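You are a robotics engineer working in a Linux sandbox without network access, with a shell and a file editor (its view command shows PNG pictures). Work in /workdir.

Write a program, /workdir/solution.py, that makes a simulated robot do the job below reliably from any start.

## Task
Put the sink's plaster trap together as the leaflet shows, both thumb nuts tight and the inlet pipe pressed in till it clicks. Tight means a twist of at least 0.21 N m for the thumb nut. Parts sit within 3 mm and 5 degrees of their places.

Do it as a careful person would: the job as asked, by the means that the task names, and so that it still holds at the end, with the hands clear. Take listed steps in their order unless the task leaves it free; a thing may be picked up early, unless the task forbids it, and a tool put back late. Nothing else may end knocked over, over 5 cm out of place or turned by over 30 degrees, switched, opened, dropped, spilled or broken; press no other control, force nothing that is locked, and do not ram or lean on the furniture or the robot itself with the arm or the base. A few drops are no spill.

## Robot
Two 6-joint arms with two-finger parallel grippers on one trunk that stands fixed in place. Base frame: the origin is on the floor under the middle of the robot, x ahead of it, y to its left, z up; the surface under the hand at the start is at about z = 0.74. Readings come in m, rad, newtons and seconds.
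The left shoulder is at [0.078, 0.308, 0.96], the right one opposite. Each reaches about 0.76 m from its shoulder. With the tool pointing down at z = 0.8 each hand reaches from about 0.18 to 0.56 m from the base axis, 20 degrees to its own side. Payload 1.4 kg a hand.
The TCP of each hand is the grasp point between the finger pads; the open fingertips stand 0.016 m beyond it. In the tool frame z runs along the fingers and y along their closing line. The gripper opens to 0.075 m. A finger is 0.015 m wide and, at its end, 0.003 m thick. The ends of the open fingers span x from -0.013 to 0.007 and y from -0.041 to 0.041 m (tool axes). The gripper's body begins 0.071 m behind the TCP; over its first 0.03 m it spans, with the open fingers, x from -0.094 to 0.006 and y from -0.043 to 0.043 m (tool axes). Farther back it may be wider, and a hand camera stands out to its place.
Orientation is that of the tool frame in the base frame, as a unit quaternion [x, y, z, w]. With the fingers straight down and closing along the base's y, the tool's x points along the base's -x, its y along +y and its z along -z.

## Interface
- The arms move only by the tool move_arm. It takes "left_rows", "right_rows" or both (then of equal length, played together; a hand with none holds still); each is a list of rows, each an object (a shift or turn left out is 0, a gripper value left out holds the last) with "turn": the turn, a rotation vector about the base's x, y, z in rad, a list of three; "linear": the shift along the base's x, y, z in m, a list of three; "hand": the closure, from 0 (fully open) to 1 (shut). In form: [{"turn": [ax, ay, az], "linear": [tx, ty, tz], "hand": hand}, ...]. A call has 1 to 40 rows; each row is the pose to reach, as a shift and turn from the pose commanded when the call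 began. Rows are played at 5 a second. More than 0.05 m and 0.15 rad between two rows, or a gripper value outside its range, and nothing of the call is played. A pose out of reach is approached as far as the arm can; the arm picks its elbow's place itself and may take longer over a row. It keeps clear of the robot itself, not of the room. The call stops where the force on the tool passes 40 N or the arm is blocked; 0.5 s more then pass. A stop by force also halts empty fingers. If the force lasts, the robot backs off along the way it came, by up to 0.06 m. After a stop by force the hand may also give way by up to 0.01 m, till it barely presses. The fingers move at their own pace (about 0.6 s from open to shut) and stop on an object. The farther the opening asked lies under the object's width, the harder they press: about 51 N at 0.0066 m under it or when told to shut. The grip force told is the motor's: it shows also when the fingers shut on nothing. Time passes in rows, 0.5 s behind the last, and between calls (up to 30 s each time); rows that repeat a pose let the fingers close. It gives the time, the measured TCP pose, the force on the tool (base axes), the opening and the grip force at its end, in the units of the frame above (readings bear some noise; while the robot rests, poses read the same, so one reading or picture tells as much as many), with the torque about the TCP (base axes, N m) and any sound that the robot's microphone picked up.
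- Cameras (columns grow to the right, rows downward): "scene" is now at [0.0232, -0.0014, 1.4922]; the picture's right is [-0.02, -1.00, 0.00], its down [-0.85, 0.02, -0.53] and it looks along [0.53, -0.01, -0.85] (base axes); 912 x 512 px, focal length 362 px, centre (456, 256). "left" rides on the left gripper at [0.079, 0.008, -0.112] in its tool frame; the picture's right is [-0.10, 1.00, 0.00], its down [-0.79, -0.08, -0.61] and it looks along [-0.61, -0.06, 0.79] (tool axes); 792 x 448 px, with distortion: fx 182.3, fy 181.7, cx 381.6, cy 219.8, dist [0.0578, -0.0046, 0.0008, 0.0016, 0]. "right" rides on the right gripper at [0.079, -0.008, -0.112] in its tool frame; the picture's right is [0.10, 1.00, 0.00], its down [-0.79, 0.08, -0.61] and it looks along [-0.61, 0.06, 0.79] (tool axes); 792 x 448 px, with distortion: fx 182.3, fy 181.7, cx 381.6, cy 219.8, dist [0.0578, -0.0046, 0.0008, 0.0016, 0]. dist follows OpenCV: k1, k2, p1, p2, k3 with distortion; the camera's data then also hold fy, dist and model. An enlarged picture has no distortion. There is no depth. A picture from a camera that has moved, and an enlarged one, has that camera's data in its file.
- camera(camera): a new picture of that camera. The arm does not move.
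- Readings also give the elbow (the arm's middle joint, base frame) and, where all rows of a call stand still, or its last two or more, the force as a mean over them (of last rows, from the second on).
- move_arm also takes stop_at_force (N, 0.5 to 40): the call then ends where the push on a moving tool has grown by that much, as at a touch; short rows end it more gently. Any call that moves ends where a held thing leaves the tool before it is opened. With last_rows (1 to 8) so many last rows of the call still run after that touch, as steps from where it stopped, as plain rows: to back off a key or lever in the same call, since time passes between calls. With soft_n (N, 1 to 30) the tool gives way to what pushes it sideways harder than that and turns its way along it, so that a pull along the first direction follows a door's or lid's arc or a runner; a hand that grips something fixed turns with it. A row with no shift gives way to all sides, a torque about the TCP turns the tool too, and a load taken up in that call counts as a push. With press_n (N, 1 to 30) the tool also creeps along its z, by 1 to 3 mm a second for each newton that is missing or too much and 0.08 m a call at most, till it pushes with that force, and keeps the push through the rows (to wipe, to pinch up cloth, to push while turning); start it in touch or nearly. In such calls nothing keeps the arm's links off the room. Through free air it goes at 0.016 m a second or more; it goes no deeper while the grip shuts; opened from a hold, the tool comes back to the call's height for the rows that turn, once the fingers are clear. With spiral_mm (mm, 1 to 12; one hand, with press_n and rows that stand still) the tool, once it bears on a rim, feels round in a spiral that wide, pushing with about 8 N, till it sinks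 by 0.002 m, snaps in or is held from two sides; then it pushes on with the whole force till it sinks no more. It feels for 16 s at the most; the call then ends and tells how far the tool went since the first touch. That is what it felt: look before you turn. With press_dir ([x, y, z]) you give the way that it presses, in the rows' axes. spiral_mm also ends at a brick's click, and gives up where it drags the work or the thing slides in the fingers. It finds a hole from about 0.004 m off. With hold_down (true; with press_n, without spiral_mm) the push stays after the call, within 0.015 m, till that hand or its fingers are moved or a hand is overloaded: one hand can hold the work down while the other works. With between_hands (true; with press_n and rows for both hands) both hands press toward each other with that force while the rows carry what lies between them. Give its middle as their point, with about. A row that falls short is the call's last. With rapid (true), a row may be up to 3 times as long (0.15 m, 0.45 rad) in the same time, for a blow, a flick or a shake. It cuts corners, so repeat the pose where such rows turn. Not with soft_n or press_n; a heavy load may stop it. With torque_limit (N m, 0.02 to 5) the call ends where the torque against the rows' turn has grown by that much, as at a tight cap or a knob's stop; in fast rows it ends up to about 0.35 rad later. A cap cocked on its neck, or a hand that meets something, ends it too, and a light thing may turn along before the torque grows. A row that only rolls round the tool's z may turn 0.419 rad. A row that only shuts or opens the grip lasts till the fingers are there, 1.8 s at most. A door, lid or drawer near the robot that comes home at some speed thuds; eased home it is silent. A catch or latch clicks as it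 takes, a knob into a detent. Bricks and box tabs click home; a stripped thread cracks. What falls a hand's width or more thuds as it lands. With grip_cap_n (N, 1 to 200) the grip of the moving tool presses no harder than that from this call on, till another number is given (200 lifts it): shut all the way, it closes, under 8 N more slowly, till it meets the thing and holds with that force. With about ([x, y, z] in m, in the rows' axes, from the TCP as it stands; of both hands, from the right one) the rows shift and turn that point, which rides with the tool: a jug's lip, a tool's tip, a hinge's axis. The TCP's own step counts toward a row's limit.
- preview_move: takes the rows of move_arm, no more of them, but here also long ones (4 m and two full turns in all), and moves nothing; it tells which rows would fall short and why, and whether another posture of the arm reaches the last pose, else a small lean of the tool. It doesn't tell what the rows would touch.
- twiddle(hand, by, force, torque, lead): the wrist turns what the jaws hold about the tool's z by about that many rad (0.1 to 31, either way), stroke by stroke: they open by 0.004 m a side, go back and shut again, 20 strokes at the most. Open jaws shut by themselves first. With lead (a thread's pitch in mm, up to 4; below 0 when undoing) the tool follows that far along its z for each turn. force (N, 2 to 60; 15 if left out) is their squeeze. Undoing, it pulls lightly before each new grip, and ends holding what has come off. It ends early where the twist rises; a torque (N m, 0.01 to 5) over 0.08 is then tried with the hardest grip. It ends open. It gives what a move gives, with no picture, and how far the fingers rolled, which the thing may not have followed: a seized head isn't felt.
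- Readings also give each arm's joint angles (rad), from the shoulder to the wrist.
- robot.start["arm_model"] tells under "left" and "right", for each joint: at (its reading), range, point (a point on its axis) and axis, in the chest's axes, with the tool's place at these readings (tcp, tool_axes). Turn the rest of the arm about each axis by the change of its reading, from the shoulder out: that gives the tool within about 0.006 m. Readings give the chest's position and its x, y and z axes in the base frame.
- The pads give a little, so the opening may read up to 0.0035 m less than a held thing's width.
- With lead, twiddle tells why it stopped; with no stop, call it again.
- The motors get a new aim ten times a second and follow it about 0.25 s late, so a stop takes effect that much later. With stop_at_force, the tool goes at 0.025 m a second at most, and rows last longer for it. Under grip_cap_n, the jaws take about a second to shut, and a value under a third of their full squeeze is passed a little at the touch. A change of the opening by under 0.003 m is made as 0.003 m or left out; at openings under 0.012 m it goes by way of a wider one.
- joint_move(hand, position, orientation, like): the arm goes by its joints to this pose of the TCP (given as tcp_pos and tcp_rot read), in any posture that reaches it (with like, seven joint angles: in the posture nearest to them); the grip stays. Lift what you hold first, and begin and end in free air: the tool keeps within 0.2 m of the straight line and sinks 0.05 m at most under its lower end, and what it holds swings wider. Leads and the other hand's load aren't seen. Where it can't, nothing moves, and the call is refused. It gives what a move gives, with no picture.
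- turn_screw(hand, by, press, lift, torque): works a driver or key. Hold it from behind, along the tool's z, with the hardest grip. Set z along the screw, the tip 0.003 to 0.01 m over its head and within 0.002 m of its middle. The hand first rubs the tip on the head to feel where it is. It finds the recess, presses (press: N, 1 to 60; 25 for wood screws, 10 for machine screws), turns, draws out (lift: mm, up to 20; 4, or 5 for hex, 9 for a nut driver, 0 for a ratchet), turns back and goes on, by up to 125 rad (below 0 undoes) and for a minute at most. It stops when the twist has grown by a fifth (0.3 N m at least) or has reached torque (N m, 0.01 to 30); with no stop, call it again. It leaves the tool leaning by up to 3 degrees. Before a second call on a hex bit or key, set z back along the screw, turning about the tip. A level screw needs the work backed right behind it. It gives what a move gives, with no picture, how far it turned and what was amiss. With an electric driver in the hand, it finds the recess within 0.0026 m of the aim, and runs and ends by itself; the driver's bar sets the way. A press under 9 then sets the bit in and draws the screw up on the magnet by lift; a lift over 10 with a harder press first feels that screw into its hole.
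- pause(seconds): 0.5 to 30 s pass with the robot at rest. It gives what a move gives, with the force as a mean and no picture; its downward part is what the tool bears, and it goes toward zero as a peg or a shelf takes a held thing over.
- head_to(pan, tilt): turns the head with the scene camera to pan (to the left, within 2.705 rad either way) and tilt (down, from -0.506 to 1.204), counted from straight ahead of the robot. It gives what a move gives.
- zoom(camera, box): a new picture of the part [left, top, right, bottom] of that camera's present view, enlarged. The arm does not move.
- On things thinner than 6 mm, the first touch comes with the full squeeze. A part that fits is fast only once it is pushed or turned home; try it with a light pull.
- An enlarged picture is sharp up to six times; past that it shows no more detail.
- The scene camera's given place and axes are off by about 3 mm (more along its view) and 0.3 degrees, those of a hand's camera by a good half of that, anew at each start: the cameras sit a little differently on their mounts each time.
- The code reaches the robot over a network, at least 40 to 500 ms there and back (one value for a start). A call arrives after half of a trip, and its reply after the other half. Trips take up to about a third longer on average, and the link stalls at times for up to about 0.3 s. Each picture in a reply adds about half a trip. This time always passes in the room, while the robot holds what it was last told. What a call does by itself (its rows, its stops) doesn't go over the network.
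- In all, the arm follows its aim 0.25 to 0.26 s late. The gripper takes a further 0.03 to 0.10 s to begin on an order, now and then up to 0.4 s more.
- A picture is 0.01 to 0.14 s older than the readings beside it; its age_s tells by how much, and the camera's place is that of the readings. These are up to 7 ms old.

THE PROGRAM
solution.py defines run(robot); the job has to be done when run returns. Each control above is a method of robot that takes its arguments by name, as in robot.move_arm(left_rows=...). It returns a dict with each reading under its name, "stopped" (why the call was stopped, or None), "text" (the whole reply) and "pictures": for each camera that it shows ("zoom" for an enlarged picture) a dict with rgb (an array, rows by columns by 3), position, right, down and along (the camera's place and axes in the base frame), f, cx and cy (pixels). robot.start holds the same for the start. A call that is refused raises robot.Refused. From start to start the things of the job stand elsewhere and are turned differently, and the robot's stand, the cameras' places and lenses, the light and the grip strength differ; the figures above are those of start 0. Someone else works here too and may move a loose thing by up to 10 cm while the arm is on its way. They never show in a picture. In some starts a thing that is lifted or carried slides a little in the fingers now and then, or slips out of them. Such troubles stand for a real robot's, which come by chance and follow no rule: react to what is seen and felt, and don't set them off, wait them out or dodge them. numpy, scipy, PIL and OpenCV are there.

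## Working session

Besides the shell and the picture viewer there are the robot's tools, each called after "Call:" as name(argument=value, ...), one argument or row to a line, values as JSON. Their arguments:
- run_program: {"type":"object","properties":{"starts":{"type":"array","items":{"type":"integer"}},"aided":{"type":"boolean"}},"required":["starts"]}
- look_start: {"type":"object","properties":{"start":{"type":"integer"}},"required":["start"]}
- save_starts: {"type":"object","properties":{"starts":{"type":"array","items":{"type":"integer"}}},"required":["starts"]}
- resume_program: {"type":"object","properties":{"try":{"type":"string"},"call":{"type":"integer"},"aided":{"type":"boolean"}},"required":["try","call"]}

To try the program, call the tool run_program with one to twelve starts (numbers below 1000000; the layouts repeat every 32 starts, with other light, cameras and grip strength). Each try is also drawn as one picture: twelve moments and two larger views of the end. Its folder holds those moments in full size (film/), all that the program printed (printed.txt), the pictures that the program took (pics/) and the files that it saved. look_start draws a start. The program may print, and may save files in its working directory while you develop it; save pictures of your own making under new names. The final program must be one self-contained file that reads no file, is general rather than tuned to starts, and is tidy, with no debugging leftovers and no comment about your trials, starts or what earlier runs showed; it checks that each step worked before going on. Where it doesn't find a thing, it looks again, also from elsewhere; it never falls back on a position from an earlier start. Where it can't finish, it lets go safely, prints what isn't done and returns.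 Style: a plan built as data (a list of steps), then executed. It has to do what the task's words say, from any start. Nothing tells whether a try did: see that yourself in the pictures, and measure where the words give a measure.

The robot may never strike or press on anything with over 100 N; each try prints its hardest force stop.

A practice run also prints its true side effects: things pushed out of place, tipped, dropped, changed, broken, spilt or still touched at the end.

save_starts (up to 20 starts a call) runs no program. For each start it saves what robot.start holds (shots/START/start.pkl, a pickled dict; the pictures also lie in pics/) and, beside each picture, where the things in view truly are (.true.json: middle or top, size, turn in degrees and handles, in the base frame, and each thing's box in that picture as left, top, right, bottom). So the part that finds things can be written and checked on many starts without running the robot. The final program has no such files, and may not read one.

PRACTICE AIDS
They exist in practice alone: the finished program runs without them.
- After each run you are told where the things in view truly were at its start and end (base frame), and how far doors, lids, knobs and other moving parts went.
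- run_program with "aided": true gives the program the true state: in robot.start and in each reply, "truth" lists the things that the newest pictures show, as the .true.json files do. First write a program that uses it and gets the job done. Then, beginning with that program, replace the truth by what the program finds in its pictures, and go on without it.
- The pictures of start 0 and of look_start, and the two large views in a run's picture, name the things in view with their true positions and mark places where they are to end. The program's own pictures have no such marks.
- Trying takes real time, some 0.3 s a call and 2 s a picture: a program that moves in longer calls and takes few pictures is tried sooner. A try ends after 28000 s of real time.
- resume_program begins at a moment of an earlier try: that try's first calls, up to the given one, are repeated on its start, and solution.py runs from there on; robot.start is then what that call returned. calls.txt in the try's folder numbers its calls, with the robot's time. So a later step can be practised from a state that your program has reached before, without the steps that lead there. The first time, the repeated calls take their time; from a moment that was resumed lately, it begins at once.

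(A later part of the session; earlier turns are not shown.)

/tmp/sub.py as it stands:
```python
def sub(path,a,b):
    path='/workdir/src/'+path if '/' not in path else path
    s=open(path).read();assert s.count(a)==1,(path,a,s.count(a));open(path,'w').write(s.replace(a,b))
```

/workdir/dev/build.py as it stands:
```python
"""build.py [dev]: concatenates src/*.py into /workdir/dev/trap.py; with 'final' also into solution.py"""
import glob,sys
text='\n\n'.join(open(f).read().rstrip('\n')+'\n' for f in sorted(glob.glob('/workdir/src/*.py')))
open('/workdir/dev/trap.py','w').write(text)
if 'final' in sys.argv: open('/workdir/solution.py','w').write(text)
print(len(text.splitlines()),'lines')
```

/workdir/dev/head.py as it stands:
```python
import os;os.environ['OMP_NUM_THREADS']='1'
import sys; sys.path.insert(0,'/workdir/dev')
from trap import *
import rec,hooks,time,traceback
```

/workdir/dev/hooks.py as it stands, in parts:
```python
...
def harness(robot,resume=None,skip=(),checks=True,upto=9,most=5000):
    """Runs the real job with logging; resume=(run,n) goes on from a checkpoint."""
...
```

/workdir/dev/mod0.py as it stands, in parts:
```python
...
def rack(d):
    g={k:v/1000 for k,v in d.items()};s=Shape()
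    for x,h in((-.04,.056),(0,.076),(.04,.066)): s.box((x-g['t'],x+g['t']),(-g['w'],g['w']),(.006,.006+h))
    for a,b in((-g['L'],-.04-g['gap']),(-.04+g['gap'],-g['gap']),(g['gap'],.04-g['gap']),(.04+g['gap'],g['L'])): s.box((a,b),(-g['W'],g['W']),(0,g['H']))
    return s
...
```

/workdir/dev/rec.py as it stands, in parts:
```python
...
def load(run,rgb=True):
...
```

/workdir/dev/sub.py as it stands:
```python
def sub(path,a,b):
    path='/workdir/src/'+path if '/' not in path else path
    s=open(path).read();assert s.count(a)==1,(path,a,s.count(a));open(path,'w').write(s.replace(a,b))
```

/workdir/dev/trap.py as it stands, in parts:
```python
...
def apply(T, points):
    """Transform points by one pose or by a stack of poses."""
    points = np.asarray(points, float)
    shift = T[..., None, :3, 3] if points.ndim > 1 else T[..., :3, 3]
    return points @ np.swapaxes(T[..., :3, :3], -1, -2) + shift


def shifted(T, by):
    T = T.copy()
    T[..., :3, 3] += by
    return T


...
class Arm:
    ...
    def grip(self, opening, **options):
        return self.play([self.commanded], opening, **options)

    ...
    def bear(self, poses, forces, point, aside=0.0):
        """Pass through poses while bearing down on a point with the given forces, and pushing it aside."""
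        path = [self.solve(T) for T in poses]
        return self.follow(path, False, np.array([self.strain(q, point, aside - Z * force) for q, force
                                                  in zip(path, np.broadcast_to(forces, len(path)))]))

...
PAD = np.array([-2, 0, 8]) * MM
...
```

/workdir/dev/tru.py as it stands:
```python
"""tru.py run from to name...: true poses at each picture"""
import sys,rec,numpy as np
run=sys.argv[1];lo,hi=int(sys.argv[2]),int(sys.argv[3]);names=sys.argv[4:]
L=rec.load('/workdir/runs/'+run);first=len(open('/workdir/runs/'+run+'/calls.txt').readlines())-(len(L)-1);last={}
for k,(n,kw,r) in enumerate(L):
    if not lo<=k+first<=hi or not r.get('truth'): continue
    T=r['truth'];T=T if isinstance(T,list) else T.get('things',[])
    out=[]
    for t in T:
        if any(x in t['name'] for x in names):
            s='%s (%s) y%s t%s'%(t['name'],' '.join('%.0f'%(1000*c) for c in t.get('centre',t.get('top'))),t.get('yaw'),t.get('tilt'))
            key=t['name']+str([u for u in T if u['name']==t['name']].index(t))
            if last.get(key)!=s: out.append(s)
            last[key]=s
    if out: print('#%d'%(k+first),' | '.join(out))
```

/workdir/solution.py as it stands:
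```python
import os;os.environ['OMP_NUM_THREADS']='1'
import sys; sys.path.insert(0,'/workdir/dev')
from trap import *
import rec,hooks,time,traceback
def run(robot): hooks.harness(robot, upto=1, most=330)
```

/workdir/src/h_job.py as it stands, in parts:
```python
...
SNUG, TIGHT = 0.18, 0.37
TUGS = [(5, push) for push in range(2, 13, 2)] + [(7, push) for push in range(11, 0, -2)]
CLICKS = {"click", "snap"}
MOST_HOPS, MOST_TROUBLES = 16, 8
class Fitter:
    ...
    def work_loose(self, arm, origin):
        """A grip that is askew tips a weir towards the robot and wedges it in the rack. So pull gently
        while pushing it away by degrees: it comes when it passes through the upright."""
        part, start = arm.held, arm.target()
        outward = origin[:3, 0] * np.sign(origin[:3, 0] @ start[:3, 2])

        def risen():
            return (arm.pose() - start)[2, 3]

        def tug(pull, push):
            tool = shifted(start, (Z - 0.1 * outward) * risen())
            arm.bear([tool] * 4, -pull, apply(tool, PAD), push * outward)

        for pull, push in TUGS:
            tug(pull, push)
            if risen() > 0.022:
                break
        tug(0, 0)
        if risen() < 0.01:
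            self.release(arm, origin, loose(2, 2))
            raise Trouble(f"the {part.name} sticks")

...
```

```bash
cd /workdir/dev; grep -n "^FINGER_STATIONS" -A2 ../src/b_shapes.py; python3 - <<'EOF'
import rec,glob
for run in sorted(glob.glob('/workdir/runs/037*'))[:8]:
    run=run.split('/')[-1]
    L=rec.load('/workdir/runs/'+run);c=0
    for k,(n,kw,r) in enumerate(L):
        if kw.get('grip_cap_n',200)<100 and c<1:
            c+=1;out=[]
            for j in range(k,k+3):
                n,kw,r=L[j]
                if n=='move_arm' and 'refused' not in r:
                    s='left' if 'left_rows' in kw else 'right';rows=kw[s+'_rows'];out.append('#%d %dr cap%s hand%s w%.1f F%.0f z%.0f %s'%(j,len(rows),kw.get('grip_cap_n'),rows[0].get('hand'),r[s+'_grip_width']*1000,r[s+'_grasp_force'],r[s+'_tcp_pos'][2]*1000,r.get('heard') or ''))
            print(run[4:],' | '.join(out))
EOF
```

```text
226:FINGER_STATIONS = ((16, -10, 5, 3), (6, -14, 7, 4), (-8, -26, 7, 8), (-25, -44, 7, 15),
227-                   (-42, -64, 7, 22), (-60, -92, 7, 28))
228-
start102 #72 1r cap12 hand1.0 w7.3 F36 z815  | #73 12r capNone handNone w4.5 F19 z916  | #74 1r cap200 hand1.0 w4.5 F19 z915 
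start107 #53 1r cap12 hand1.0 w13.3 F7 z792  | #54 12r capNone handNone w0.0 F45 z865  | #55 1r cap200 hand1.0 w0.0 F45 z865 
start130 #72 1r cap12 hand1.0 w9.2 F8 z808  | #73 12r capNone handNone w4.6 F15 z900  | #74 1r cap200 hand1.0 w4.6 F16 z901 
start134 #72 1r cap12 hand1.0 w7.4 F26 z810  | #73 12r capNone handNone w4.5 F10 z914  | #74 1r cap200 hand1.0 w3.8 F58 z916 
start139 #54 1r cap12 hand1.0 w10.5 F17 z816  | #55 12r capNone handNone w4.5 F15 z911  | #56 1r cap200 hand1.0 w3.9 F59 z913 
start43 #52 1r cap12 hand1.0 w12.3 F14 z794  | #53 12r capNone handNone w0.0 F20 z861  | #54 1r cap200 hand1.0 w0.0 F20 z861 
start75 #54 1r cap12 hand1.0 w10.6 F7 z807  | #55 12r capNone handNone w4.6 F14 z916  | #56 1r cap200 hand1.0 w4.0 F59 z910 
start98 #71 1r cap12 hand1.0 w8.0 F12 z812  | #72 12r capNone handNone w0.0 F9 z869  | #73 1r cap200 hand1.0 w0.0 F8 z869 
```

```bash
cd /workdir; for r in runs/041*; do echo "== $r"; awk '/^HOP/{t=0} /^HOP.*weir skew/{t=1; printf "\n%s %s s%s:", $2,$3,$6} /LIFT/{t=0} t&&/(slide|grip|shake) #/{match($0,/err \[[^]]*\]/); a=substr($0,RSTART+5,RLENGTH-6); gsub(/ +/," ",a); split(a,e," "); match($0,/ w [0-9.-]+/); printf " %s(%.0f %.0f %.0f)%s", substr($1,1,2), e[1],e[2],e[3], ($1=="grip"?substr($0,RSTART,RLENGTH):"")}' $r/log.txt | grep -v ':$'; done | cut -c1-260; grep -h '^HOP.*skew' runs/035*/log.txt | awk '{print $3,$6}' | sort | uniq -c | tr '\n' ';'
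```

```text
== runs/041_start102

left yellow s24: sl(-2 -1 -0) sl(-0 -1 4) sl(0 -2 1) sl(1 -2 3) sl(-3 -1 -10) sl(-2 -0 -8) sl(-2 0 -4) sl(2 -2 6) sl(-2 1 -4) sl(-2 0 -2) gr(-11 8 -4) w 6.0
left blue s27: sl(1 2 3) sl(1 1 2) gr(-5 -2 2) w 9.2
left green s39: sl(-0 1 2) sl(1 1 5) sl(-3 2 -10) sl(3 -0 3) sl(-4 2 -14) sl(1 -0 2) gr(-2 -5 2) w 12.3
left green s42: sl(-1 1 -3) sh(2 -2 5) sh(1 -2 3) sl(1 -2 4) gr(1 -2 1) w 13.8
== runs/041_start107

left yellow s27: sl(1 -1 4) sl(2 0 5) sl(-3 0 -12) sl(2 -1 2) gr(-2 -3 2) w 9.9
left blue s39: sl(1 0 5) sl(-1 1 -12) sl(-0 -0 0) sl(0 -0 0) gr(-2 -3 2) w 11.0
right blue s30: sl(-2 -1 -3) sl(-2 -2 -5) sl(3 -1 -1) sl(-0 -1 -2) gr(-16 2 -6) w 6.2
right green s39: sl(3 3 6) sl(-1 0 -6) sl(-5 -1 -13) sl(4 1 15) sl(1 0 -3) sl(2 -2 8) sl(7 0 23) sl(2 -1 3) sl(4 0 9) sl(1 -1 2) gr(-5 7 0) w 8.2
right green s42: sl(-3 -2 -7) sl(2 -0 -1) sl(2 -0 3) sl(4 -0 10) sl(-4 -2 -16) sl(2 1 5) sl(-5 -2 -15) sl(2 1 4) sl(-7 -2 -21) sl(-1 0 -0) gr(-2 3 1) w 11.8
== runs/041_start130

left yellow s18: sl(1 -1 1) sl(-2 -1 -1) gr(-5 -2 -3) w 7.7
left blue s27: sl(1 0 2) sl(-0 1 1) gr(-5 -2 1) w 9.9
left green s42: sl(1 0 2) sl(2 1 4) sl(-7 3 -24) sl(2 -0 1) gr(-6 -8 3) w 14.3
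== runs/041_start43

left yellow s30: sl(1 -1 2) sl(1 -1 1) gr(-1 -2 2) w 9.2
left blue s36: gr(0 -0 1) w 56.7
right blue s24: sl(-3 -1 -7) sl(2 0 -2) sl(1 0 3) sl(-1 -1 -4) sl(3 -1 1) sl(4 -0 6) sl(-2 -1 -9) sl(0 -0 -0) gr(-6 2 -2) w 8.7
right green s42: gr(1 3 3) w 56.9
right green s39: sl(-3 0 -4) sl(0 0 -4) sl(1 1 3) sl(4 1 5) sl(-3 -2 -14) sl(2 1 4) sl(-4 -1 -10) sl(0 1 4) sl(-4 -1 -14) sl(1 0 5) sl(-5 -1 -17) sl(-1 0 -1) gr(-5 5 -2) w 12.4
== runs/041_start75

right yellow s24: sl(-1 1 1) sl(-1 1 1) gr(-11 -2 -1) w 6.1
right blue s27: sl(-6 0 -20) sl(-0 2 3) sl(-3 -0 -15) sl(4 2 16) sl(1 1 4) sl(3 2 14) sl(4 1 14) sl(0 0 1) gr(-8 4 2) w 8.9
right green s39: sl(-2 0 -6) sl(-0 -0 -4) sl(2 -0 5) sl(-1 0 -7) sl(-1 -0 -0) sl(3 1 5) sl(-8 -2 -19) sl(-0 0 4) sl(-5 -1 -10) sl(-4 -1 -6) sl(-3 -0 -17) sl(1 1 -0) gr(-4 9 0) w 11.5
== runs/041_start98

left yellow s18: sl(-1 -1 2) sl(1 -0 3) sl(-3 1 -11) sl(-1 0 -0) gr(-6 -2 -3) w 6.5
right blue s33: sl(-2 2 2) sl(-1 2 6) sl(-3 0 -9) sl(-0 1 3) sl(-1 1 -7) sl(-0 1 -2) gr(-7 6 -2) w 11.4
right blue s21: gr(-2 4 4) w 57.0
right blue s21: gr(-4 4 1) w 57.0
right blue s21: gr(-1 4 4) w 57.0
left blue s12: gr(4 -0 2) w 56.6
      1 blue 24;      1 blue 27;      5 blue 30;      1 blue 33;      1 blue 36;      1 blue 39;      2 blue 45;      3 green 39;      1 green 45;      1 yellow 18;      2 yellow 24;      1 yellow 27;      2 yellow 45;
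```

```bash
cd /workdir/dev; python3 - <<'EOF'
from sub import sub
sub('h_job.py','''TUGS = [(5, push) for push in range(2, 13, 2)] + [(7, push) for push in range(11, 0, -2)]
''','''TUGS = ((9, 9), (13, 12), (14, 5))
''')
sub('h_job.py','''wedges it in the rack. So pull gently
        while pushing it away by degrees: it comes when it passes through the upright."""''','''wedges it in the rack. So push it back
        while pulling, and only briefly, for it creeps out of such a grip."""''')
sub('h_job.py','''            tool = shifted(start, (Z - 0.1 * outward) * risen())
            arm.bear([tool] * 4, -pull, apply(tool, PAD), push * outward)
''','''            tool = shifted(start, (Z - 0.15 * outward) * min(risen(), 0.09))
            arm.bear([tool] * 4, -pull * np.array([0, 1, 1, 1]), apply(tool, PAD), push * outward)
''')
EOF
python3 build.py
cat head.py - > ../solution.py <<'EOF'
def run(robot): hooks.harness(robot, upto=1, most=270)
EOF
cat > tugs.sh <<'EOF'
#!/bin/bash
for r in /workdir/runs/$1*; do echo "== ${r##*/}"; awk '/^HOP.*weir/{sub(/ -> .*/,""); gsub(/ +/," "); sub(/ q\[.*\]/,""); sub(/ weir/,""); printf "\n%s", substr($0,5)} /^Trying/{printf " !%s", substr($0,19,34)} /^Done/{printf " OK"} /WORK_LOOSE/{w=1;printf " tugs:"} w&&/bear/{match($0,/#[0-9]+/); n=substr($0,RSTART,RLENGTH); match($0,/ at \[[^]]*\]/); split(substr($0,RSTART+5,RLENGTH-6),e," "); match($0,/ w [0-9.-]+/); printf " %s(%.0f %.0f)%s%s", n,e[1],e[3],substr($0,RSTART+3,RLENGTH-3), ($0~/STOP/?"S":"")} w&&!/bear|WORK_LOOSE/{w=0}' $r/log.txt | grep . | cut -c1-260; done
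EOF
chmod +x tugs.sh
```

```text
2158 lines
```

Call:
run_program(
  starts=[107,130,98,43,134,139],
  aided=true,
)

```text
start 107: the program ran to its end; ended at 571 s after 213 calls; force stops 0; side effects: none; picture: runs/042_start107/film.png
truly, at the start (base frame, m): trap tank middle [0.463, -0.069, 0.792], turned -175.0 degrees; tall blue weir middle [0.7, 0.0, 0.784], turned 180.0 degrees; middle yellow weir middle [0.66, 0.0, 0.779], turned 180.0 degrees; low green weir middle [0.74, 0.0, 0.774], turned 180.0 degrees; strainer basket middle [0.343, 0.077, 0.778], turned 94.0 degrees; trap lid middle [0.727, 0.158, 0.753], turned -179.0 degrees; thumb nut middle [0.306, 0.166, 0.748], turned 8.0 degrees; thumb nut middle [0.307, -0.013, 0.748], turned -90.0 degrees; inlet pipe middle [0.444, 0.086, 0.759], turned -105.0 degrees; trap leaflet middle [0.521, -0.313, 0.873], turned -179.0 degrees
truly, at the end (base frame, m): trap tank middle [0.35, -0.115, 0.792], turned 170.0 degrees; tall blue weir middle [0.391, -0.122, 0.782], turned 170.0 degrees; middle yellow weir middle [0.351, -0.115, 0.777], turned 170.0 degrees; low green weir middle [0.787, -0.006, 0.742], turned -179.0 degrees; strainer basket middle [0.343, 0.077, 0.778], turned 94.0 degrees; trap lid middle [0.727, 0.158, 0.753], turned -179.0 degrees; thumb nut middle [0.306, 0.166, 0.748], turned 8.0 degrees; thumb nut middle [0.307, -0.013, 0.748], turned -90.0 degrees; inlet pipe middle [0.414, 0.091, 0.76], turned 176.0 degrees; plaster tablet middle [0.898, 0.015, 0.75], turned -94.0 degrees; yellow pot middle [0.902, 0.1, 0.754], turned -168.0 degrees; trap leaflet middle [0.521, -0.313, 0.873], turned -179.0 degrees; brown mailer right inner wall middle [0.984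, 0.089, 0.741], turned to 0.0 degrees (shut 90.0, open 0.0); brown mailer right wall top middle [1.012, 0.089, 0.741], turned to 0.0 degrees (shut 90.0, open 0.0); brown mailer right back ear middle [1.049, 0.016, 0.741], turned to 0.0 degrees (shut 90.0, open 0.0); brown mailer right lid wing middle [1.06, -0.059, 0.741], turned to 0.0 degrees (shut 90.0, open 0.0)
truly, parts that move: brown mailer right inner wall turns from 90 (shut) to 0 (open) degrees: 0 at the start, 0 to 0 on the way, 0 at the end; brown mailer right wall top turns from 90 (shut) to 0 (open) degrees: 0 at the start, 0 to 0 on the way, 0 at the end; brown mailer right outer wall turns from 90 (shut) to 0 (open) degrees: -0 at the start, -0 to -0 on the way, -0 at the end; brown mailer right back ear turns from 90 (shut) to 0 (open) degrees: 0 at the start, 0 to 0 on the way, 0 at the end; brown mailer right front ear turns from 90 (shut) to 0 (open) degrees: -0 at the start, -0 to -0 on the way, -0 at the end; brown mailer right lid wing turns from 90 (shut) to 0 (open) degrees: 0 at the start, 0 to 0 on the way, 0 at the end

start 130: the program ran to its end; ended at 323 s after 145 calls; force stops 0; side effects: none; picture: runs/042_start130/film.png
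truly, at the start (base frame, m): trap tank middle [0.481, -0.065, 0.792], turned -180.0 degrees; tall blue weir middle [0.7, 0.0, 0.784], turned 180.0 degrees; middle yellow weir middle [0.66, 0.0, 0.779], turned 180.0 degrees; low green weir middle [0.74, 0.0, 0.774], turned 180.0 degrees; strainer basket middle [0.275, -0.226, 0.778], turned -51.0 degrees; trap lid middle [0.521, 0.138, 0.753], turned 179.0 degrees; thumb nut middle [0.362, 0.168, 0.748], turned -124.0 degrees; thumb nut middle [0.279, 0.062, 0.748], turned 142.0 degrees; inlet pipe middle [0.281, -0.025, 0.759], turned 40.0 degrees; trap leaflet middle [0.549, -0.281, 0.873], turned 176.0 degrees
truly, at the end (base frame, m): trap tank middle [0.391, -0.088, 0.792], turned -164.0 degrees; tall blue weir middle [0.431, -0.077, 0.782], turned -164.0 degrees; middle yellow weir middle [0.392, -0.088, 0.777], turned -164.0 degrees; low green weir middle [0.352, -0.099, 0.772], turned -164.0 degrees; strainer basket middle [0.275, -0.226, 0.778], turned -51.0 degrees; trap lid middle [0.521, 0.138, 0.753], turned 179.0 degrees; thumb nut middle [0.362, 0.168, 0.748], turned -124.0 degrees; thumb nut middle [0.279, 0.062, 0.748], turned 142.0 degrees; inlet pipe middle [0.281, -0.025, 0.759], turned 40.0 degrees
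truly, parts that move: brown mailer right inner wall turns from 90 (shut) to 0 (open) degrees: 0 at the start, 0 to 0 on the way, 0 at the end; brown mailer right wall top turns from 90 (shut) to 0 (open) degrees: 0 at the start, 0 to 0 on the way, 0 at the end; brown mailer right outer wall turns from 90 (shut) to 0 (open) degrees: -0 at the start, -0 to -0 on the way, -0 at the end; brown mailer right back ear turns from 90 (shut) to 0 (open) degrees: 0 at the start, 0 to 0 on the way, 0 at the end; brown mailer right front ear turns from 90 (shut) to 0 (open) degrees: -0 at the start, -0 to -0 on the way, -0 at the end

start 98: the program ran to its end; ended at 412 s after 178 calls; force stops 0; side effects: trap weir2 is still touched; picture: runs/042_start98/film.png
truly, at the start (base frame, m): trap tank middle [0.481, -0.065, 0.792], turned -180.0 degrees; tall blue weir middle [0.7, 0.0, 0.784], turned 180.0 degrees; middle yellow weir middle [0.66, 0.0, 0.779], turned 180.0 degrees; low green weir middle [0.74, 0.0, 0.774], turned 180.0 degrees; strainer basket middle [0.275, -0.226, 0.778], turned -51.0 degrees; trap lid middle [0.521, 0.138, 0.753], turned 179.0 degrees; thumb nut middle [0.362, 0.168, 0.748], turned -124.0 degrees; thumb nut middle [0.279, 0.062, 0.748], turned 142.0 degrees; inlet pipe middle [0.281, -0.025, 0.759], turned 40.0 degrees; trap leaflet middle [0.549, -0.281, 0.873], turned 176.0 degrees
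truly, at the end (base frame, m): trap tank middle [0.368, 0.039, 0.792], turned 135.0 degrees; tall blue weir middle [0.397, 0.009, 0.782], turned -45.0 degrees; middle yellow weir middle [0.369, 0.038, 0.777], turned -45.0 degrees; low green weir middle [0.345, 0.067, 0.89], turned 133.0 degrees; strainer basket middle [0.275, -0.226, 0.778], turned -51.0 degrees; trap lid middle [0.521, 0.138, 0.753], turned 179.0 degrees; thumb nut middle [0.362, 0.168, 0.748], turned -124.0 degrees; thumb nut middle [0.282, 0.175, 0.748], turned 142.0 degrees; inlet pipe middle [0.281, -0.025, 0.759], turned 40.0 degrees; trap leaflet middle [0.549, -0.281, 0.873], turned 176.0 degrees
truly, parts that move: brown mailer right inner wall turns from 90 (shut) to 0 (open) degrees: 0 at the start, 0 to 0 on the way, 0 at the end; brown mailer right wall top turns from 90 (shut) to 0 (open) degrees: 0 at the start, 0 to 0 on the way, 0 at the end; brown mailer right outer wall turns from 90 (shut) to 0 (open) degrees: -0 at the start, -0 to -0 on the way, -0 at the end; brown mailer right back ear turns from 90 (shut) to 0 (open) degrees: 0 at the start, 0 to 0 on the way, 0 at the end; brown mailer right front ear turns from 90 (shut) to 0 (open) degrees: -0 at the start, -0 to -0 on the way, -0 at the end; brown mailer right lid wing turns from 90 (shut) to 0 (open) degrees: 0 at the start, 0 to 0 on the way, 0 at the end

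start 43: the program ran to its end; ended at 389 s after 172 calls; force stops 0; side effects: none; picture: runs/042_start43/film.png
truly, at the start (base frame, m): trap tank middle [0.463, -0.069, 0.792], turned -175.0 degrees; tall blue weir middle [0.7, 0.0, 0.784], turned 180.0 degrees; middle yellow weir middle [0.66, 0.0, 0.779], turned 180.0 degrees; low green weir middle [0.74, 0.0, 0.774], turned 180.0 degrees; strainer basket middle [0.343, 0.077, 0.778], turned 94.0 degrees; trap lid middle [0.727, 0.158, 0.753], turned -179.0 degrees; thumb nut middle [0.306, 0.166, 0.748], turned 8.0 degrees; thumb nut middle [0.307, -0.013, 0.748], turned -90.0 degrees; inlet pipe middle [0.444, 0.086, 0.759], turned -105.0 degrees; trap leaflet middle [0.521, -0.313, 0.873], turned -179.0 degrees
truly, at the end (base frame, m): trap tank middle [0.345, -0.118, 0.792], turned 170.0 degrees; tall blue weir middle [0.386, -0.126, 0.782], turned 170.0 degrees; middle yellow weir middle [0.346, -0.118, 0.777], turned 170.0 degrees; low green weir middle [0.305, -0.111, 0.772], turned 170.0 degrees; strainer basket middle [0.343, 0.077, 0.778], turned 94.0 degrees; trap lid middle [0.727, 0.158, 0.753], turned -179.0 degrees; thumb nut middle [0.306, 0.166, 0.748], turned 8.0 degrees; thumb nut middle [0.307, -0.013, 0.748], turned -90.0 degrees; inlet pipe middle [0.414, 0.091, 0.76], turned 176.0 degrees; trap leaflet middle [0.521, -0.313, 0.873], turned -179.0 degrees
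truly, parts that move: brown mailer right inner wall turns from 90 (shut) to 0 (open) degrees: 0 at the start, 0 to 0 on the way, 0 at the end; brown mailer right wall top turns from 90 (shut) to 0 (open) degrees: 0 at the start, 0 to 0 on the way, 0 at the end; brown mailer right back ear turns from 90 (shut) to 0 (open) degrees: 0 at the start, 0 to 0 on the way, 0 at the end; brown mailer right lid wing turns from 90 (shut) to 0 (open) degrees: 0 at the start, 0 to 0 on the way, 0 at the end; brown mailer right outer wall turns from 90 (shut) to 0 (open) degrees: -0 at the start, -0 to -0 on the way, -0 at the end

start 134: the program ran to its end; ended at 388 s after 156 calls; force stops 0; side effects: none; picture: runs/042_start134/film.png
truly, at the start (base frame, m): trap tank middle [0.494, -0.082, 0.792], turned 180.0 degrees; tall blue weir middle [0.7, 0.0, 0.784], turned 180.0 degrees; middle yellow weir middle [0.66, 0.0, 0.779], turned 180.0 degrees; low green weir middle [0.74, 0.0, 0.774], turned 180.0 degrees; strainer basket middle [0.315, -0.09, 0.778], turned 122.0 degrees; trap lid middle [0.517, 0.121, 0.753], turned 173.0 degrees; thumb nut middle [0.371, 0.137, 0.748], turned 17.0 degrees; thumb nut middle [0.239, 0.135, 0.748], turned -99.0 degrees; inlet pipe middle [0.293, 0.078, 0.759], turned 94.0 degrees; trap leaflet middle [0.579, -0.307, 0.873], turned 179.0 degrees
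truly, at the end (base frame, m): trap tank middle [0.373, 0.028, 0.792], turned 149.0 degrees; tall blue weir middle [0.408, 0.006, 0.782], turned 150.0 degrees; middle yellow weir middle [0.374, 0.028, 0.777], turned 149.0 degrees; low green weir middle [0.338, 0.048, 0.772], turned 149.0 degrees; strainer basket middle [0.315, -0.09, 0.778], turned 122.0 degrees; trap lid middle [0.517, 0.121, 0.753], turned 173.0 degrees; thumb nut middle [0.371, 0.137, 0.748], turned 17.0 degrees; thumb nut middle [0.239, 0.135, 0.748], turned -99.0 degrees; inlet pipe middle [0.26, -0.145, 0.769], turned -94.0 degrees
truly, parts that move: brown mailer right inner wall turns from 90 (shut) to 0 (open) degrees: 0 at the start, 0 to 0 on the way, 0 at the end; brown mailer right wall top turns from 90 (shut) to 0 (open) degrees: 0 at the start, 0 to 0 on the way, 0 at the end; brown mailer right outer wall turns from 90 (shut) to 0 (open) degrees: -0 at the start, -0 to -0 on the way, -0 at the end; brown mailer right back ear turns from 90 (shut) to 0 (open) degrees: 0 at the start, 0 to 0 on the way, 0 at the end; brown mailer right front ear turns from 90 (shut) to 0 (open) degrees: -0 at the start, -0 to -0 on the way, -0 at the end; brown mailer right lid wing turns from 90 (shut) to 0 (open) degrees: 0 at the start, 0 to 0 on the way, 0 at the end

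start 139: the program ran to its end; ended at 607 s after 274 calls; force stops 0; side effects: none; picture: runs/042_start139/film.png
truly, at the start (base frame, m): trap tank middle [0.463, -0.069, 0.792], turned -175.0 degrees; tall blue weir middle [0.7, 0.0, 0.784], turned 180.0 degrees; middle yellow weir middle [0.66, 0.0, 0.779], turned 180.0 degrees; low green weir middle [0.74, 0.0, 0.774], turned 180.0 degrees; strainer basket middle [0.343, 0.077, 0.778], turned 94.0 degrees; trap lid middle [0.727, 0.158, 0.753], turned -179.0 degrees; thumb nut middle [0.306, 0.166, 0.748], turned 8.0 degrees; thumb nut middle [0.307, -0.013, 0.748], turned -90.0 degrees; inlet pipe middle [0.444, 0.086, 0.759], turned -105.0 degrees; trap leaflet middle [0.521, -0.313, 0.873], turned -179.0 degrees
truly, at the end (base frame, m): trap tank middle [0.347, -0.118, 0.792], turned 171.0 degrees; tall blue weir middle [0.348, -0.118, 0.782], turned 171.0 degrees; middle yellow weir middle [0.424, -0.131, 0.773], turned 171.0 degrees; low green weir middle [0.739, 0.0, 0.774], turned 180.0 degrees; strainer basket middle [0.343, 0.077, 0.778], turned 94.0 degrees; trap lid middle [0.727, 0.158, 0.753], turned -179.0 degrees; thumb nut middle [0.306, 0.166, 0.748], turned 8.0 degrees; thumb nut middle [0.307, -0.013, 0.748], turned -90.0 degrees; inlet pipe middle [0.414, 0.091, 0.76], turned 176.0 degrees; trap leaflet middle [0.521, -0.313, 0.873], turned -179.0 degrees
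truly, parts that move: brown mailer right inner wall turns from 90 (shut) to 0 (open) degrees: 0 at the start, 0 to 0 on the way, 0 at the end; brown mailer right outer wall turns from 90 (shut) to 0 (open) degrees: -0 at the start, -0 to -0 on the way, -0 at the end; brown mailer right back ear turns from 90 (shut) to 0 (open) degrees: 0 at the start, 0 to 0 on the way, 0 at the end; brown mailer right front ear turns from 90 (shut) to 0 (open) degrees: -0 at the start, -0 to -0 on the way, -0 at the end; brown mailer right lid wing turns from 90 (shut) to 0 (open) degrees: 0 at the start, 0 to 0 on the way, 0 at the end; brown mailer right wall top turns from 90 (shut) to 0 (open) degrees: 0 at the start, 0 to 0 on the way, 0 at the end
```

```bash
cd /workdir; dev/tugs.sh 042; tail -n 5 runs/042_start98/log.txt | cut -c1-200
```

```text
== 042_start107
left yellow skew 30 take(648.9 45.9 808.4 y-92.0 t60.3) spare 42 tugs: #55(656 849)4.0S #56(641 832)3.9 OK
left blue skew 36 take(688.0 45.6 814.6 y-90.0 t65.4) spare 5 !left arm does not reach the place.
right blue skew 33 take(697.5 -46.8 817.1 y85.8 t46.4) spare -7 tugs: #120(673 831)4.6S #121(787 1041)3.9 #122(699 940)3.9 OK
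right green skew 42 take(740.4 -55.4 794.9 y87.6 t62.3) spare 0 !green weir is not where it was.
right green skew 42 take(740.7 -51.8 794.4 y94.1 t65.7) spare 9 !green weir is not where it was.
right green skew 42 take(740.7 -51.9 794.3 y94.3 t65.9) spare 10 !green weir is not where it was.
right green skew 42 take(740.7 -52.0 794.3 y94.3 t65.9) spare 10 !green weir is not where it was. !green weir is nowhere to be seen.
right green skew 30 take(690.7 -60.5 795.4 y96.6 t58.4) spare 37 !green weir is not where it was.
right green skew 30 take(690.7 -60.5 795.4 y96.6 t58.4) spare 37 !green weir is not where it was.
right green skew 30 take(690.7 -60.5 795.4 y96.6 t58.4) spare 37 !green weir is not where it was.
== 042_start130
left yellow skew 18 take(659.2 42.9 805.1 y-93.1 t61.4) spare 31 tugs: #57(656 804)6.8S #58(744 988)4.0 #59(650 894)4.0 OK
left blue skew 27 take(697.8 42.6 814.4 y-90.4 t66.3) spare 19 tugs: #85(689 821)8.1S #86(776 1025)4.0 #87(695 918)4.0 OK
left green skew 42 take(735.8 41.3 794.9 y-89.8 t64.2) spare 7 tugs: #126(724 801)10.3S #127(802 976)3.7S #128(722 896)3.7 OK
== 042_start134
left yellow skew 24 take(656.1 51.5 807.3 y-89.9 t45.6) spare 28 tugs: #83(645 812)5.1S #84(755 982)3.8 #85(655 918)3.8 OK
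right blue skew 30 take(695.4 -41.5 815.4 y91.3 t59.9) spare 22 tugs: #112(685 814)6.4S #113(782 1023)3.8 #114(691 919)3.8 OK
right green skew 42 take(733.6 -40.6 794.9 y90.2 t64.2) spare 11 tugs: #139(790 930)3.8 #140(721 864)3.8 OK
== 042_start139
left blue skew 24 take(645.7 51.6 813.7 y-105.5 t69.3) spare 59 tugs: #68(677 880)3.9 #69(645 878)3.6
right blue take(437.7 -95.6 836.4 y94.7 t9.9) spare 97 !fingers miss the blue weir.
right blue take(437.3 -98.0 835.1 y94.8 t29.9) spare 129 !fingers miss the blue weir.
right blue take(436.7 -94.2 837.2 y95.5 t0.1) spare 83 !fingers miss the blue weir.
right blue take(436.8 -96.9 836.5 y95.5 t19.9) spare 116 !fingers miss the blue weir.
left blue take(435.5 -85.6 834.1 y-83.9 t40.1) spare 53 !blue weir is not where it was.
right yellow skew 33 take(706.8 -41.1 807.7 y85.5 t46.2) spare -9 tugs: #180(682 812)7.5S #181(686 836)3.9S #182(691 823)3.9
right yellow take(394.6 -70.0 814.6 y109.6 t10.1) spare 132
right yellow take(394.8 -69.8 815.4 y109.3 t10.1) spare 131 OK
right blue skew 30 take(709.6 -44.3 816.4 y86.6 t52.8) spare -1 !blue weir is not where it was.
right blue skew 33 take(709.3 -44.1 816.2 y86.6 t53.9) spare 8 !blue weir is not where it was.
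right green skew 30 take(711.6 -44.0 795.3 y92.6 t60.5) spare 19 !right arm does not reach the place
== 042_start43
right yellow skew 24 take(654.7 -43.6 807.2 y91.4 t46.5) spare 36 tugs: #54(648 809)5.7S #55(757 990)3.9 #56(651 914)3.9 OK
right blue skew 27 take(694.0 -44.1 816.3 y90.5 t53.7) spare 12 tugs: #87(761 933)3.9 #88(686 924)3.9 OK
right green skew 39 take(732.2 -43.5 795.6 y90.2 t58.8) spare 6 tugs: #132(792 927)0.0S #133(720 884)0.0 !green weir is not in the fingers.
right green skew 36 take(728.0 -26.7 794.5 y92.6 t66.4) spare 11 tugs: #155(784 922)3.9 #156(715 873)3.9 OK
== 042_start98
left yellow skew 18 take(657.5 44.4 805.2 y-90.3 t60.7) spare 27 tugs: #71(718 910)3.8 #72(643 881)3.8 OK
left blue skew 27 take(696.3 43.9 814.4 y-92.4 t66.7) spare 23 tugs: #99(691 820)9.1S #100(778 1016)3.8 #101(694 904)3.8 OK
right green skew 42 take(733.7 -49.4 795.5 y89.9 t60.3) spare 5 tugs: #145(787 926)3.8 #146(721 872)3.8 !green weir does not go in. !right arm finds no free way. !right arm finds no free way. !right arm finds no free way. !right arm finds no free way. !right a
    f.carry_out(steps);print('FINAL #%d'%robot.n)
    ~~~~~~~~~~~^^^^^^^
  File "/workdir/dev/trap.py", line 2136, in carry_out
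    raise Trouble("too many tries")
trap.Trouble: too many tries
```

```bash
cd /workdir; grep -n 'weir' runs/042_start139/log.txt | head -24 | sed -E 's/ +/ /g' | cut -c1-330; ls runs/042_start139/ov | head -30 | tr '\n' ' '
```

```text
10:. #10 scene blue weir: sup 0.32 shown 1.00 d [-2.3 -0.2 -1. ] r 5.8
11:. #10 scene blue weir: sup 0.73 shown 1.00 d [-21.9 1.1 -1.7] r 8.1
12:. #11 scene yellow weir: sup 0.17 shown 0.68 d [-1. 0. -0.4] r 4.2
13:. #11 scene yellow weir: sup 0.28 shown 0.72 d [ 0.7 -5.8 -0. ] r 4.0
14:. #11 scene yellow weir: sup 0.21 shown 0.81 d [-32.8 0.7 -0.3] r 1.4
15:. #11 scene yellow weir: sup 0.34 shown 0.61 d [-3.2 -0.1 -6.9] r 5.9
16:. #12 scene yellow weir: sup 0.11 shown 0.75 d [-1.8 -0.8 -1.1] r 2.8
17:. #12 scene yellow weir: sup 0.06 shown 0.77 d [-8.5 -0.5 -0.3] r 8.1
18:. #12 scene yellow weir: sup 0.43 shown 0.53 d [ 17.8 -10.2 0. ] r 29.8
19:. #12 scene yellow weir: sup 0.43 shown 1.00 d [ 9. -8.1 9.9] r 28.0
20:. #13 scene yellow weir: sup 0.10 shown 0.58 d [-6. -2.2 -0.4] r 6.7
21:. #13 scene yellow weir: sup 0.11 shown 0.56 d [-7.2 -1.7 -0.3] r 10.3
22:. #13 scene yellow weir: sup 0.09 shown 0.62 d [ 0.8 -7.7 -0.1] r 2.7
23:. #13 scene yellow weir: sup 0.43 shown 0.59 d [13.6 7.8 4.8] r 28.1
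24:. #14 scene yellow weir: sup 0.21 shown 0.82 d [-9.2 -2.6 -1. ] r 7.7
25:. #14 scene yellow weir: sup 0.25 shown 0.79 d [-11.2 -12.4 -0.3] r 6.8
26:. #14 scene yellow weir: sup 0.81 shown 0.36 d [41.6 1.3 0.1] r 6.4
27:. #15 scene green weir: sup 0.47 shown 1.00 d [ 2.8 -1.7 0.3] r 0.5
28:. #15 scene green weir: sup 0.66 shown 0.76 d [-14.5 -0.5 0.1] r 4.0
43: . #25 scene blue weir: sup 0.66 shown 0.82 d [ 0.3 0. -0.6] r 0.1
44: . #25 scene yellow weir: none
45: . #27 scene yellow weir: sup 0.84 shown 0.31 d [0. 0.1 0. ] r 0.1
46: . #25 scene green weir: sup 0.64 shown 0.76 d [-1.2 0.8 0.6] r 0.1
51:known tank(474.4 -63.5 740.0 y-175.4 t0.1) lid(725.2 162.4 740.0 y-178.9 t0.1) blue weir(658.6 4.1 746.3 y-0.1 t8.1) yellow weir(658.6 4.3 746.0 y-0.0 t1.5) green weir(718.3 2.7 746.0 y-0.1 t2.0) basket(341.8 81.7 740.0 y-0.0 t0.0) first nut(305.4 -8.0 740.0 y0.0 t0.0) second nut(304.4 171.0 740.0 y0.0 t0.0) pipe(434.4 62.7 7
fits.pkl o0008.jpg o0009.jpg o0010.jpg o0011.jpg o0012.jpg o0013.jpg o0014.jpg o0015.jpg o0017.jpg o0018.jpg o0019.jpg o0020.jpg o0021.jpg o0022.jpg o0023.jpg o0024.jpg o0025.jpg o0026.jpg o0027.jpg o0029.jpg o0031.jpg o0034.jpg o0036.jpg o0039.jpg o0041.jpg o0050.jpg o0051.jpg o0052.jpg o0053.jpg 
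```

```bash
cd /workdir/dev; python3 lg.py 042_start98 144 178 -v | cut -c1-170 | sed -E 's/ +/ /g' | head -60; python3 tru.py 042_start98 144 178 green tank
```

```text
== 042_start98
 grip #144 r at [728.4 -42.2 796.1] err [-7. 7.3 0.4] F [-3.4 -3. 6.6] w 10.3
 LIFT
 WORK_LOOSE
 bear #145 r at [787.4 -61.9 925.6] err [52. -12.3 129.4] F [3.1 -0.7 -2.6] w 3.8
 bear #146 r at [720.9 -56.3 872.3] err [-0.9 -6.9 -13.5] F [-2.5 -0.8 -1. ] w 3.8
 . #148 scene green weir: sup 0.73 shown 0.49 d [0.9 1.7 -2.8] r 0.9
 . #149 right green weir: sup 0.70 shown 0.59 d [1.1 2.7 -0.2] r 1.1
 ENTER
 go #150 r at [305.5 29.7 899. ] err [-0.7 -0.6 -1.9] F [0.2 2. 1.3] w 3.8 in tank (53.7 0.7 107.9 y179.3 t0.2)
 anchor #150 r at [305.5 29.7 899. ] err [-0.7 -0.6 -1.9] in tank (53.7 0.7 107.9 y179.3 t0.2) behind [-0.1 0.7 0.2 -0.5 -0.3 -0.1] lead [-0.2 0.2 -0.3 -0.2 -0.3 -0.2]
 . #151 right green weir: sup 0.49 shown 0.63 d [-1.6 -2.6 -0.3] r 0.7
 . #151 right green weir: sup 0.53 shown 0.59 d [5.4 4.8 -6.2] r 1.7
 . #151 right tank: sup 0.51 shown 0.85 d [-1.8 0.7 1.9] r 0.3
 slide #152 r at [308.2 31.3 879.4] err [0.4 -1. -2.2] F [-0.9 -2.1 3.2] w 3.8 in tank (52.8 0.6 88.9 y179.4 t0.2)
 . #153 right green weir: sup 0.46 shown 0.61 d [1.4 1.1 -1.5] r 1.0
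 . #153 right green weir: sup 0.54 shown 0.58 d [1. 4.7 1.6] r 7.3
 . #153 right tank: sup 0.47 shown 0.87 d [-0.5 0.7 0.3] r 0.1
 . #153 right tank: sup 0.48 shown 0.87 d [-0.5 0.7 0.3] r 0.1
 . #154 scene green weir: sup 0.72 shown 0.31 d [2.3 0.6 -2.3] r 6.7
 . #154 scene tank: sup 0.45 shown 0.42 d [-0.2 -0. 0.2] r 0.0
 . #154 scene tank: sup 0.45 shown 0.42 d [-0.2 -0.1 0.3] r 0.0
 shake #155 r at [313.9 39.5 873.8] err [8.5 9. 16. ] F [-0.4 -1.7 1.7] w 3.8 in tank (54.8 -15.4 89.7 y179.6 t3.8)
 slide #157 r at [307.3 29.5 879.5] err [1.7 -0.8 1. ] F [0.1 0.5 1.8] w 3.8 in tank (52.0 -0.9 92.4 y179.7 t0.3)
 . #158 right green weir: sup 0.52 shown 0.53 d [0.6 1.5 -0.7] r 1.7
 . #158 right tank: sup 0.48 shown 0.88 d [-0.2 0.3 0.6] r 0.2
 . #158 right tank: sup 0.48 shown 0.88 d [-0.2 0.3 0.5] r 0.2
 . #159 scene green weir: sup 0.73 shown 0.28 d [-1.3 -1. 3.2] r 2.6
 . #159 scene tank: sup 0.49 shown 0.43 d [-0.1 -0.1 0.1] r 0.0
 . #159 scene tank: sup 0.49 shown 0.43 d [-0.2 -0.1 0.2] r 0.0
 shake #160 r at [316.6 42.2 872.9] err [9.1 10.6 18.9] F [-0.8 -2. 3.3] w 3.8 in tank (55.2 -17.3 93.1 y179.4 t4.5)
 slide #162 r at [309.5 32.8 878.4] err [2. 1.4 3.6] F [0.1 -0.1 2.6] w 3.8 in tank (53.2 -3.1 95.5 y179.6 t1.0)
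 . #163 right green weir: sup 0.63 shown 0.45 d [1.7 1.5 2.5] r 0.5
 . #163 right tank: sup 0.47 shown 0.89 d [-0.5 0.3 0.4] r 0.1
 . #163 right tank: sup 0.47 shown 0.89 d [-0.5 0.3 0.4] r 0.1
 . #164 scene green weir: sup 0.75 shown 0.28 d [-0.8 -0.5 -2.7] r 1.2
 . #164 scene tank: sup 0.50 shown 0.42 d [-0.1 -0.1 0.2] r 0.1
 shake #165 r at [317.9 43.8 872.2] err [10.2 11.9 19. ] F [-0.9 -1.5 2.9] w 3.8 in tank (55.3 -19.0 93.3 y179.5 t4.7)
 slide #167 r at [311.3 33.2 877.2] err [3.5 1.4 3.2] F [-0.6 -0.2 3.2] w 3.8 in tank (52.0 -4.2 95.1 y179.5 t1.0)
 . #168 right green weir: sup 0.52 shown 0.44 d [2.4 3. 0.3] r 3.1
 . #168 right tank: sup 0.48 shown 0.89 d [-0.2 0.7 0.3] r 0.0
 . #168 right tank: sup 0.48 shown 0.89 d [-0.2 0.7 0.3] r 0.0
 . #169 scene green weir: sup 0.75 shown 0.28 d [1.4 0.1 -4. ] r 2.1
 . #169 scene tank: sup 0.48 shown 0.41 d [-0.1 -0. 0.2] r 0.1
 . #169 scene tank: sup 0.48 shown 0.41 d [-0.2 -0. 0.2] r 0.1
 shake #170 r at [317.4 41.4 873.1] err [10.7 10.6 17.3] F [-1.3 0.4 2.5] w 3.8 in tank (53.7 -18.5 91.4 y179.4 t4.4)
 TROUBLE enter the green weir does not go in
Trying again: the green weir does not go in.
WITHDRAW
 TROUBLE withdraw the right arm finds no free way
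Trying again: the right arm finds no free way.
WITHDRAW
 TROUBLE withdraw the right arm finds no free way
Trying again: the right arm finds no free way.
WITHDRAW
 TROUBLE withdraw the right arm finds no free way
Trying again: the right arm finds no free way.
WITHDRAW
 TROUBLE withdraw the right arm finds no free way
Trying again: the right arm finds no free way.
#144 trap tank (368 38 792) y135.0 t0 | low green weir (737 11 775) y180.0 t10
#145 low green weir (830 -15 927) y131.0 t49
#146 low green weir (760 -14 852) y146.0 t27
#147 low green weir (761 -12 868) y145.0 t27
#150 low green weir (344 69 869) y135.0 t0
#152 low green weir (345 71 852) y135.0 t0
#155 low green weir (353 80 850) y133.0 t3
#156 low green weir (344 67 852) y133.0 t1
#157 low green weir (345 69 852) y133.0 t0
#160 low green weir (355 83 850) y133.0 t4
#161 low green weir (348 71 852) y133.0 t0
#162 low green weir (348 72 852) y133.0 t0
#165 low green weir (358 84 850) y132.0 t5
#166 low green weir (349 70 851) y132.0 t1
#167 low green weir (350 72 851) y132.0 t1
#170 trap tank (368 39 792) y135.0 t0 | low green weir (356 82 850) y133.0 t4
#171 low green weir (347 69 852) y133.0 t0
#172 low green weir (345 67 887) y133.0 t0
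#173 low green weir (345 67 889) y133.0 t1
#175 low green weir (345 67 890) y133.0 t1
#176 low green weir (345 67 890) y133.0 t0
```

```bash
cd /workdir; python3 - <<'EOF'
from PIL import Image
ims=[Image.open(f'runs/042_start139/ov/o00{n}.jpg').resize((608,341)) for n in (10,15)]+[Image.open(f'runs/042_start98/ov/o0{n}.jpg').resize((608,341)) for n in (158,159)]
W=Image.new('RGB',(1216,682))
for k,i in enumerate(ims): W.paste(i,(608*(k%2),341*(k//2)))
W.save('pics/m.png')
EOF
grep -n "def weir_shape" -A14 src/b_shapes.py; grep -n "def mark" -A8 src/b_shapes.py; grep -n "def tank_shape" -A32 src/b_shapes.py; grep '^HOP' runs/042_start98/log.txt | tail -n 1 | sed -E 's/ +/ /g'
```

```text
155:def weir_shape(colour):
156-    """Origin under the middle, x across the plate."""
157-    height = WEIR_HEIGHTS[colour]
158-    s = Shape(3, (0, 0, height / 2), 2)
159-    s.box((-2.5, 2.5), (-47, 47), (0, height))
160-    s.mark(colour, product((0,), (-40, -20, 0, 20, 40), (height - 1, height - 10, height - 25)))
161-    return s
162-
163-
164-def rack_shape():
165-    s = Shape(4, (0, 0, 10), 2)
166-    for x in ((-56, -43.1), (-36.9, -3.1), (3.1, 36.9), (43.1, 56)):
167-        s.box(x, (-35.5, 35.5), (0, 21))
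168-    return s
169-
50:    def mark(self, colour, points):
51-        """Points at which a picture should show the given colour class."""
52-        self.marks[colour] = np.array(list(points), float) * MM
53-
54-    def edges(self, eye, step):
55-        """Points along the edges and outlines that can be seen from eye, with their directions."""
56-        lines = list(self.lines)
57-        for foot, axis, length, radius, _ in self.tubes:
58-            along = np.eye(3)[axis]
134:def tank_shape():
135-    """Origin under the middle of the body, x towards the outlet."""
136-    s = Shape(5, (0, 0, 60))
137-    s.wire((-96.7, 96.7), (-51.7, 51.7), (0.3, 83.6))
138-    s.wire((-93.1, 93.1), (-48.1, 48.1), (FLOOR, 83.6))
139-    s.box((-96.7, 96.7), (-51.7, 51.7), (0.3, FLOOR), edges=False)
140-    for side in (-1, 1):
141-        s.box((side * 93.1, side * 96.7), (-51.7, 51.7), (0.3, 83.6), edges=False)
142-        s.box((-96.7, 96.7), (side * 48.1, side * 51.7), (0.3, 83.6), edges=False)
143-        s.box((-13.6, 13.6), (side * 51.7, side * 75.5), (72.5, 83.5))
144-        s.tube((0, side * STUD_Y, 83.5), 2, STUD_TOP - 83.5, 2.3, rims=(1,))
145-        for slot, face in product(SLOTS.values(), (-1, 1)):
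146-            s.box((slot + 3 * face, slot + 7.1 * face), (side * 42.2, side * 48.1), (FLOOR, 76.3))
147-    s.tube((INLET_X, 0, FLOOR), 2, 9.4, 25.1, 21.5, rims=(1,), mouths=(1,))
148-    s.tube((96.7, 0, 52), 0, 12.2, 19.8)
149-    s.tube((108.9, 0, 52), 0, 15, 16, 12.6, mouths=(1,))
150-    s.outline((-48, -51.7, 25), (48, -51.7, 25), (48, -51.7, 45), (-48, -51.7, 45))
151-    s.mark("dark", product((-75, -45, -10, 30, 75), (-28, 0, 28), (RIM,)))
152-    return s
153-
154-
155-def weir_shape(colour):
156-    """Origin under the middle, x across the plate."""
157-    height = WEIR_HEIGHTS[colour]
158-    s = Shape(3, (0, 0, height / 2), 2)
159-    s.box((-2.5, 2.5), (-47, 47), (0, height))
160-    s.mark(colour, product((0,), (-40, -20, 0, 20, 40), (height - 1, height - 10, height - 25)))
161-    return s
162-
163-
164-def rack_shape():
165-    s = Shape(4, (0, 0, 10), 2)
166-    for x in ((-56, -43.1), (-36.9, -3.1), (3.1, 36.9), (43.1, 56)):
HOP right green weir skew 42 take(733.7 -49.4 795.5 y89.9 t60.3) q[ 18. 83. 30. 8. 72. -42.] spare 5 -> seat (341.3 65.6 789.0 y-45.1 t0.0) q[ 56. 15. 133. -17. 98. 7.] spare 20
```

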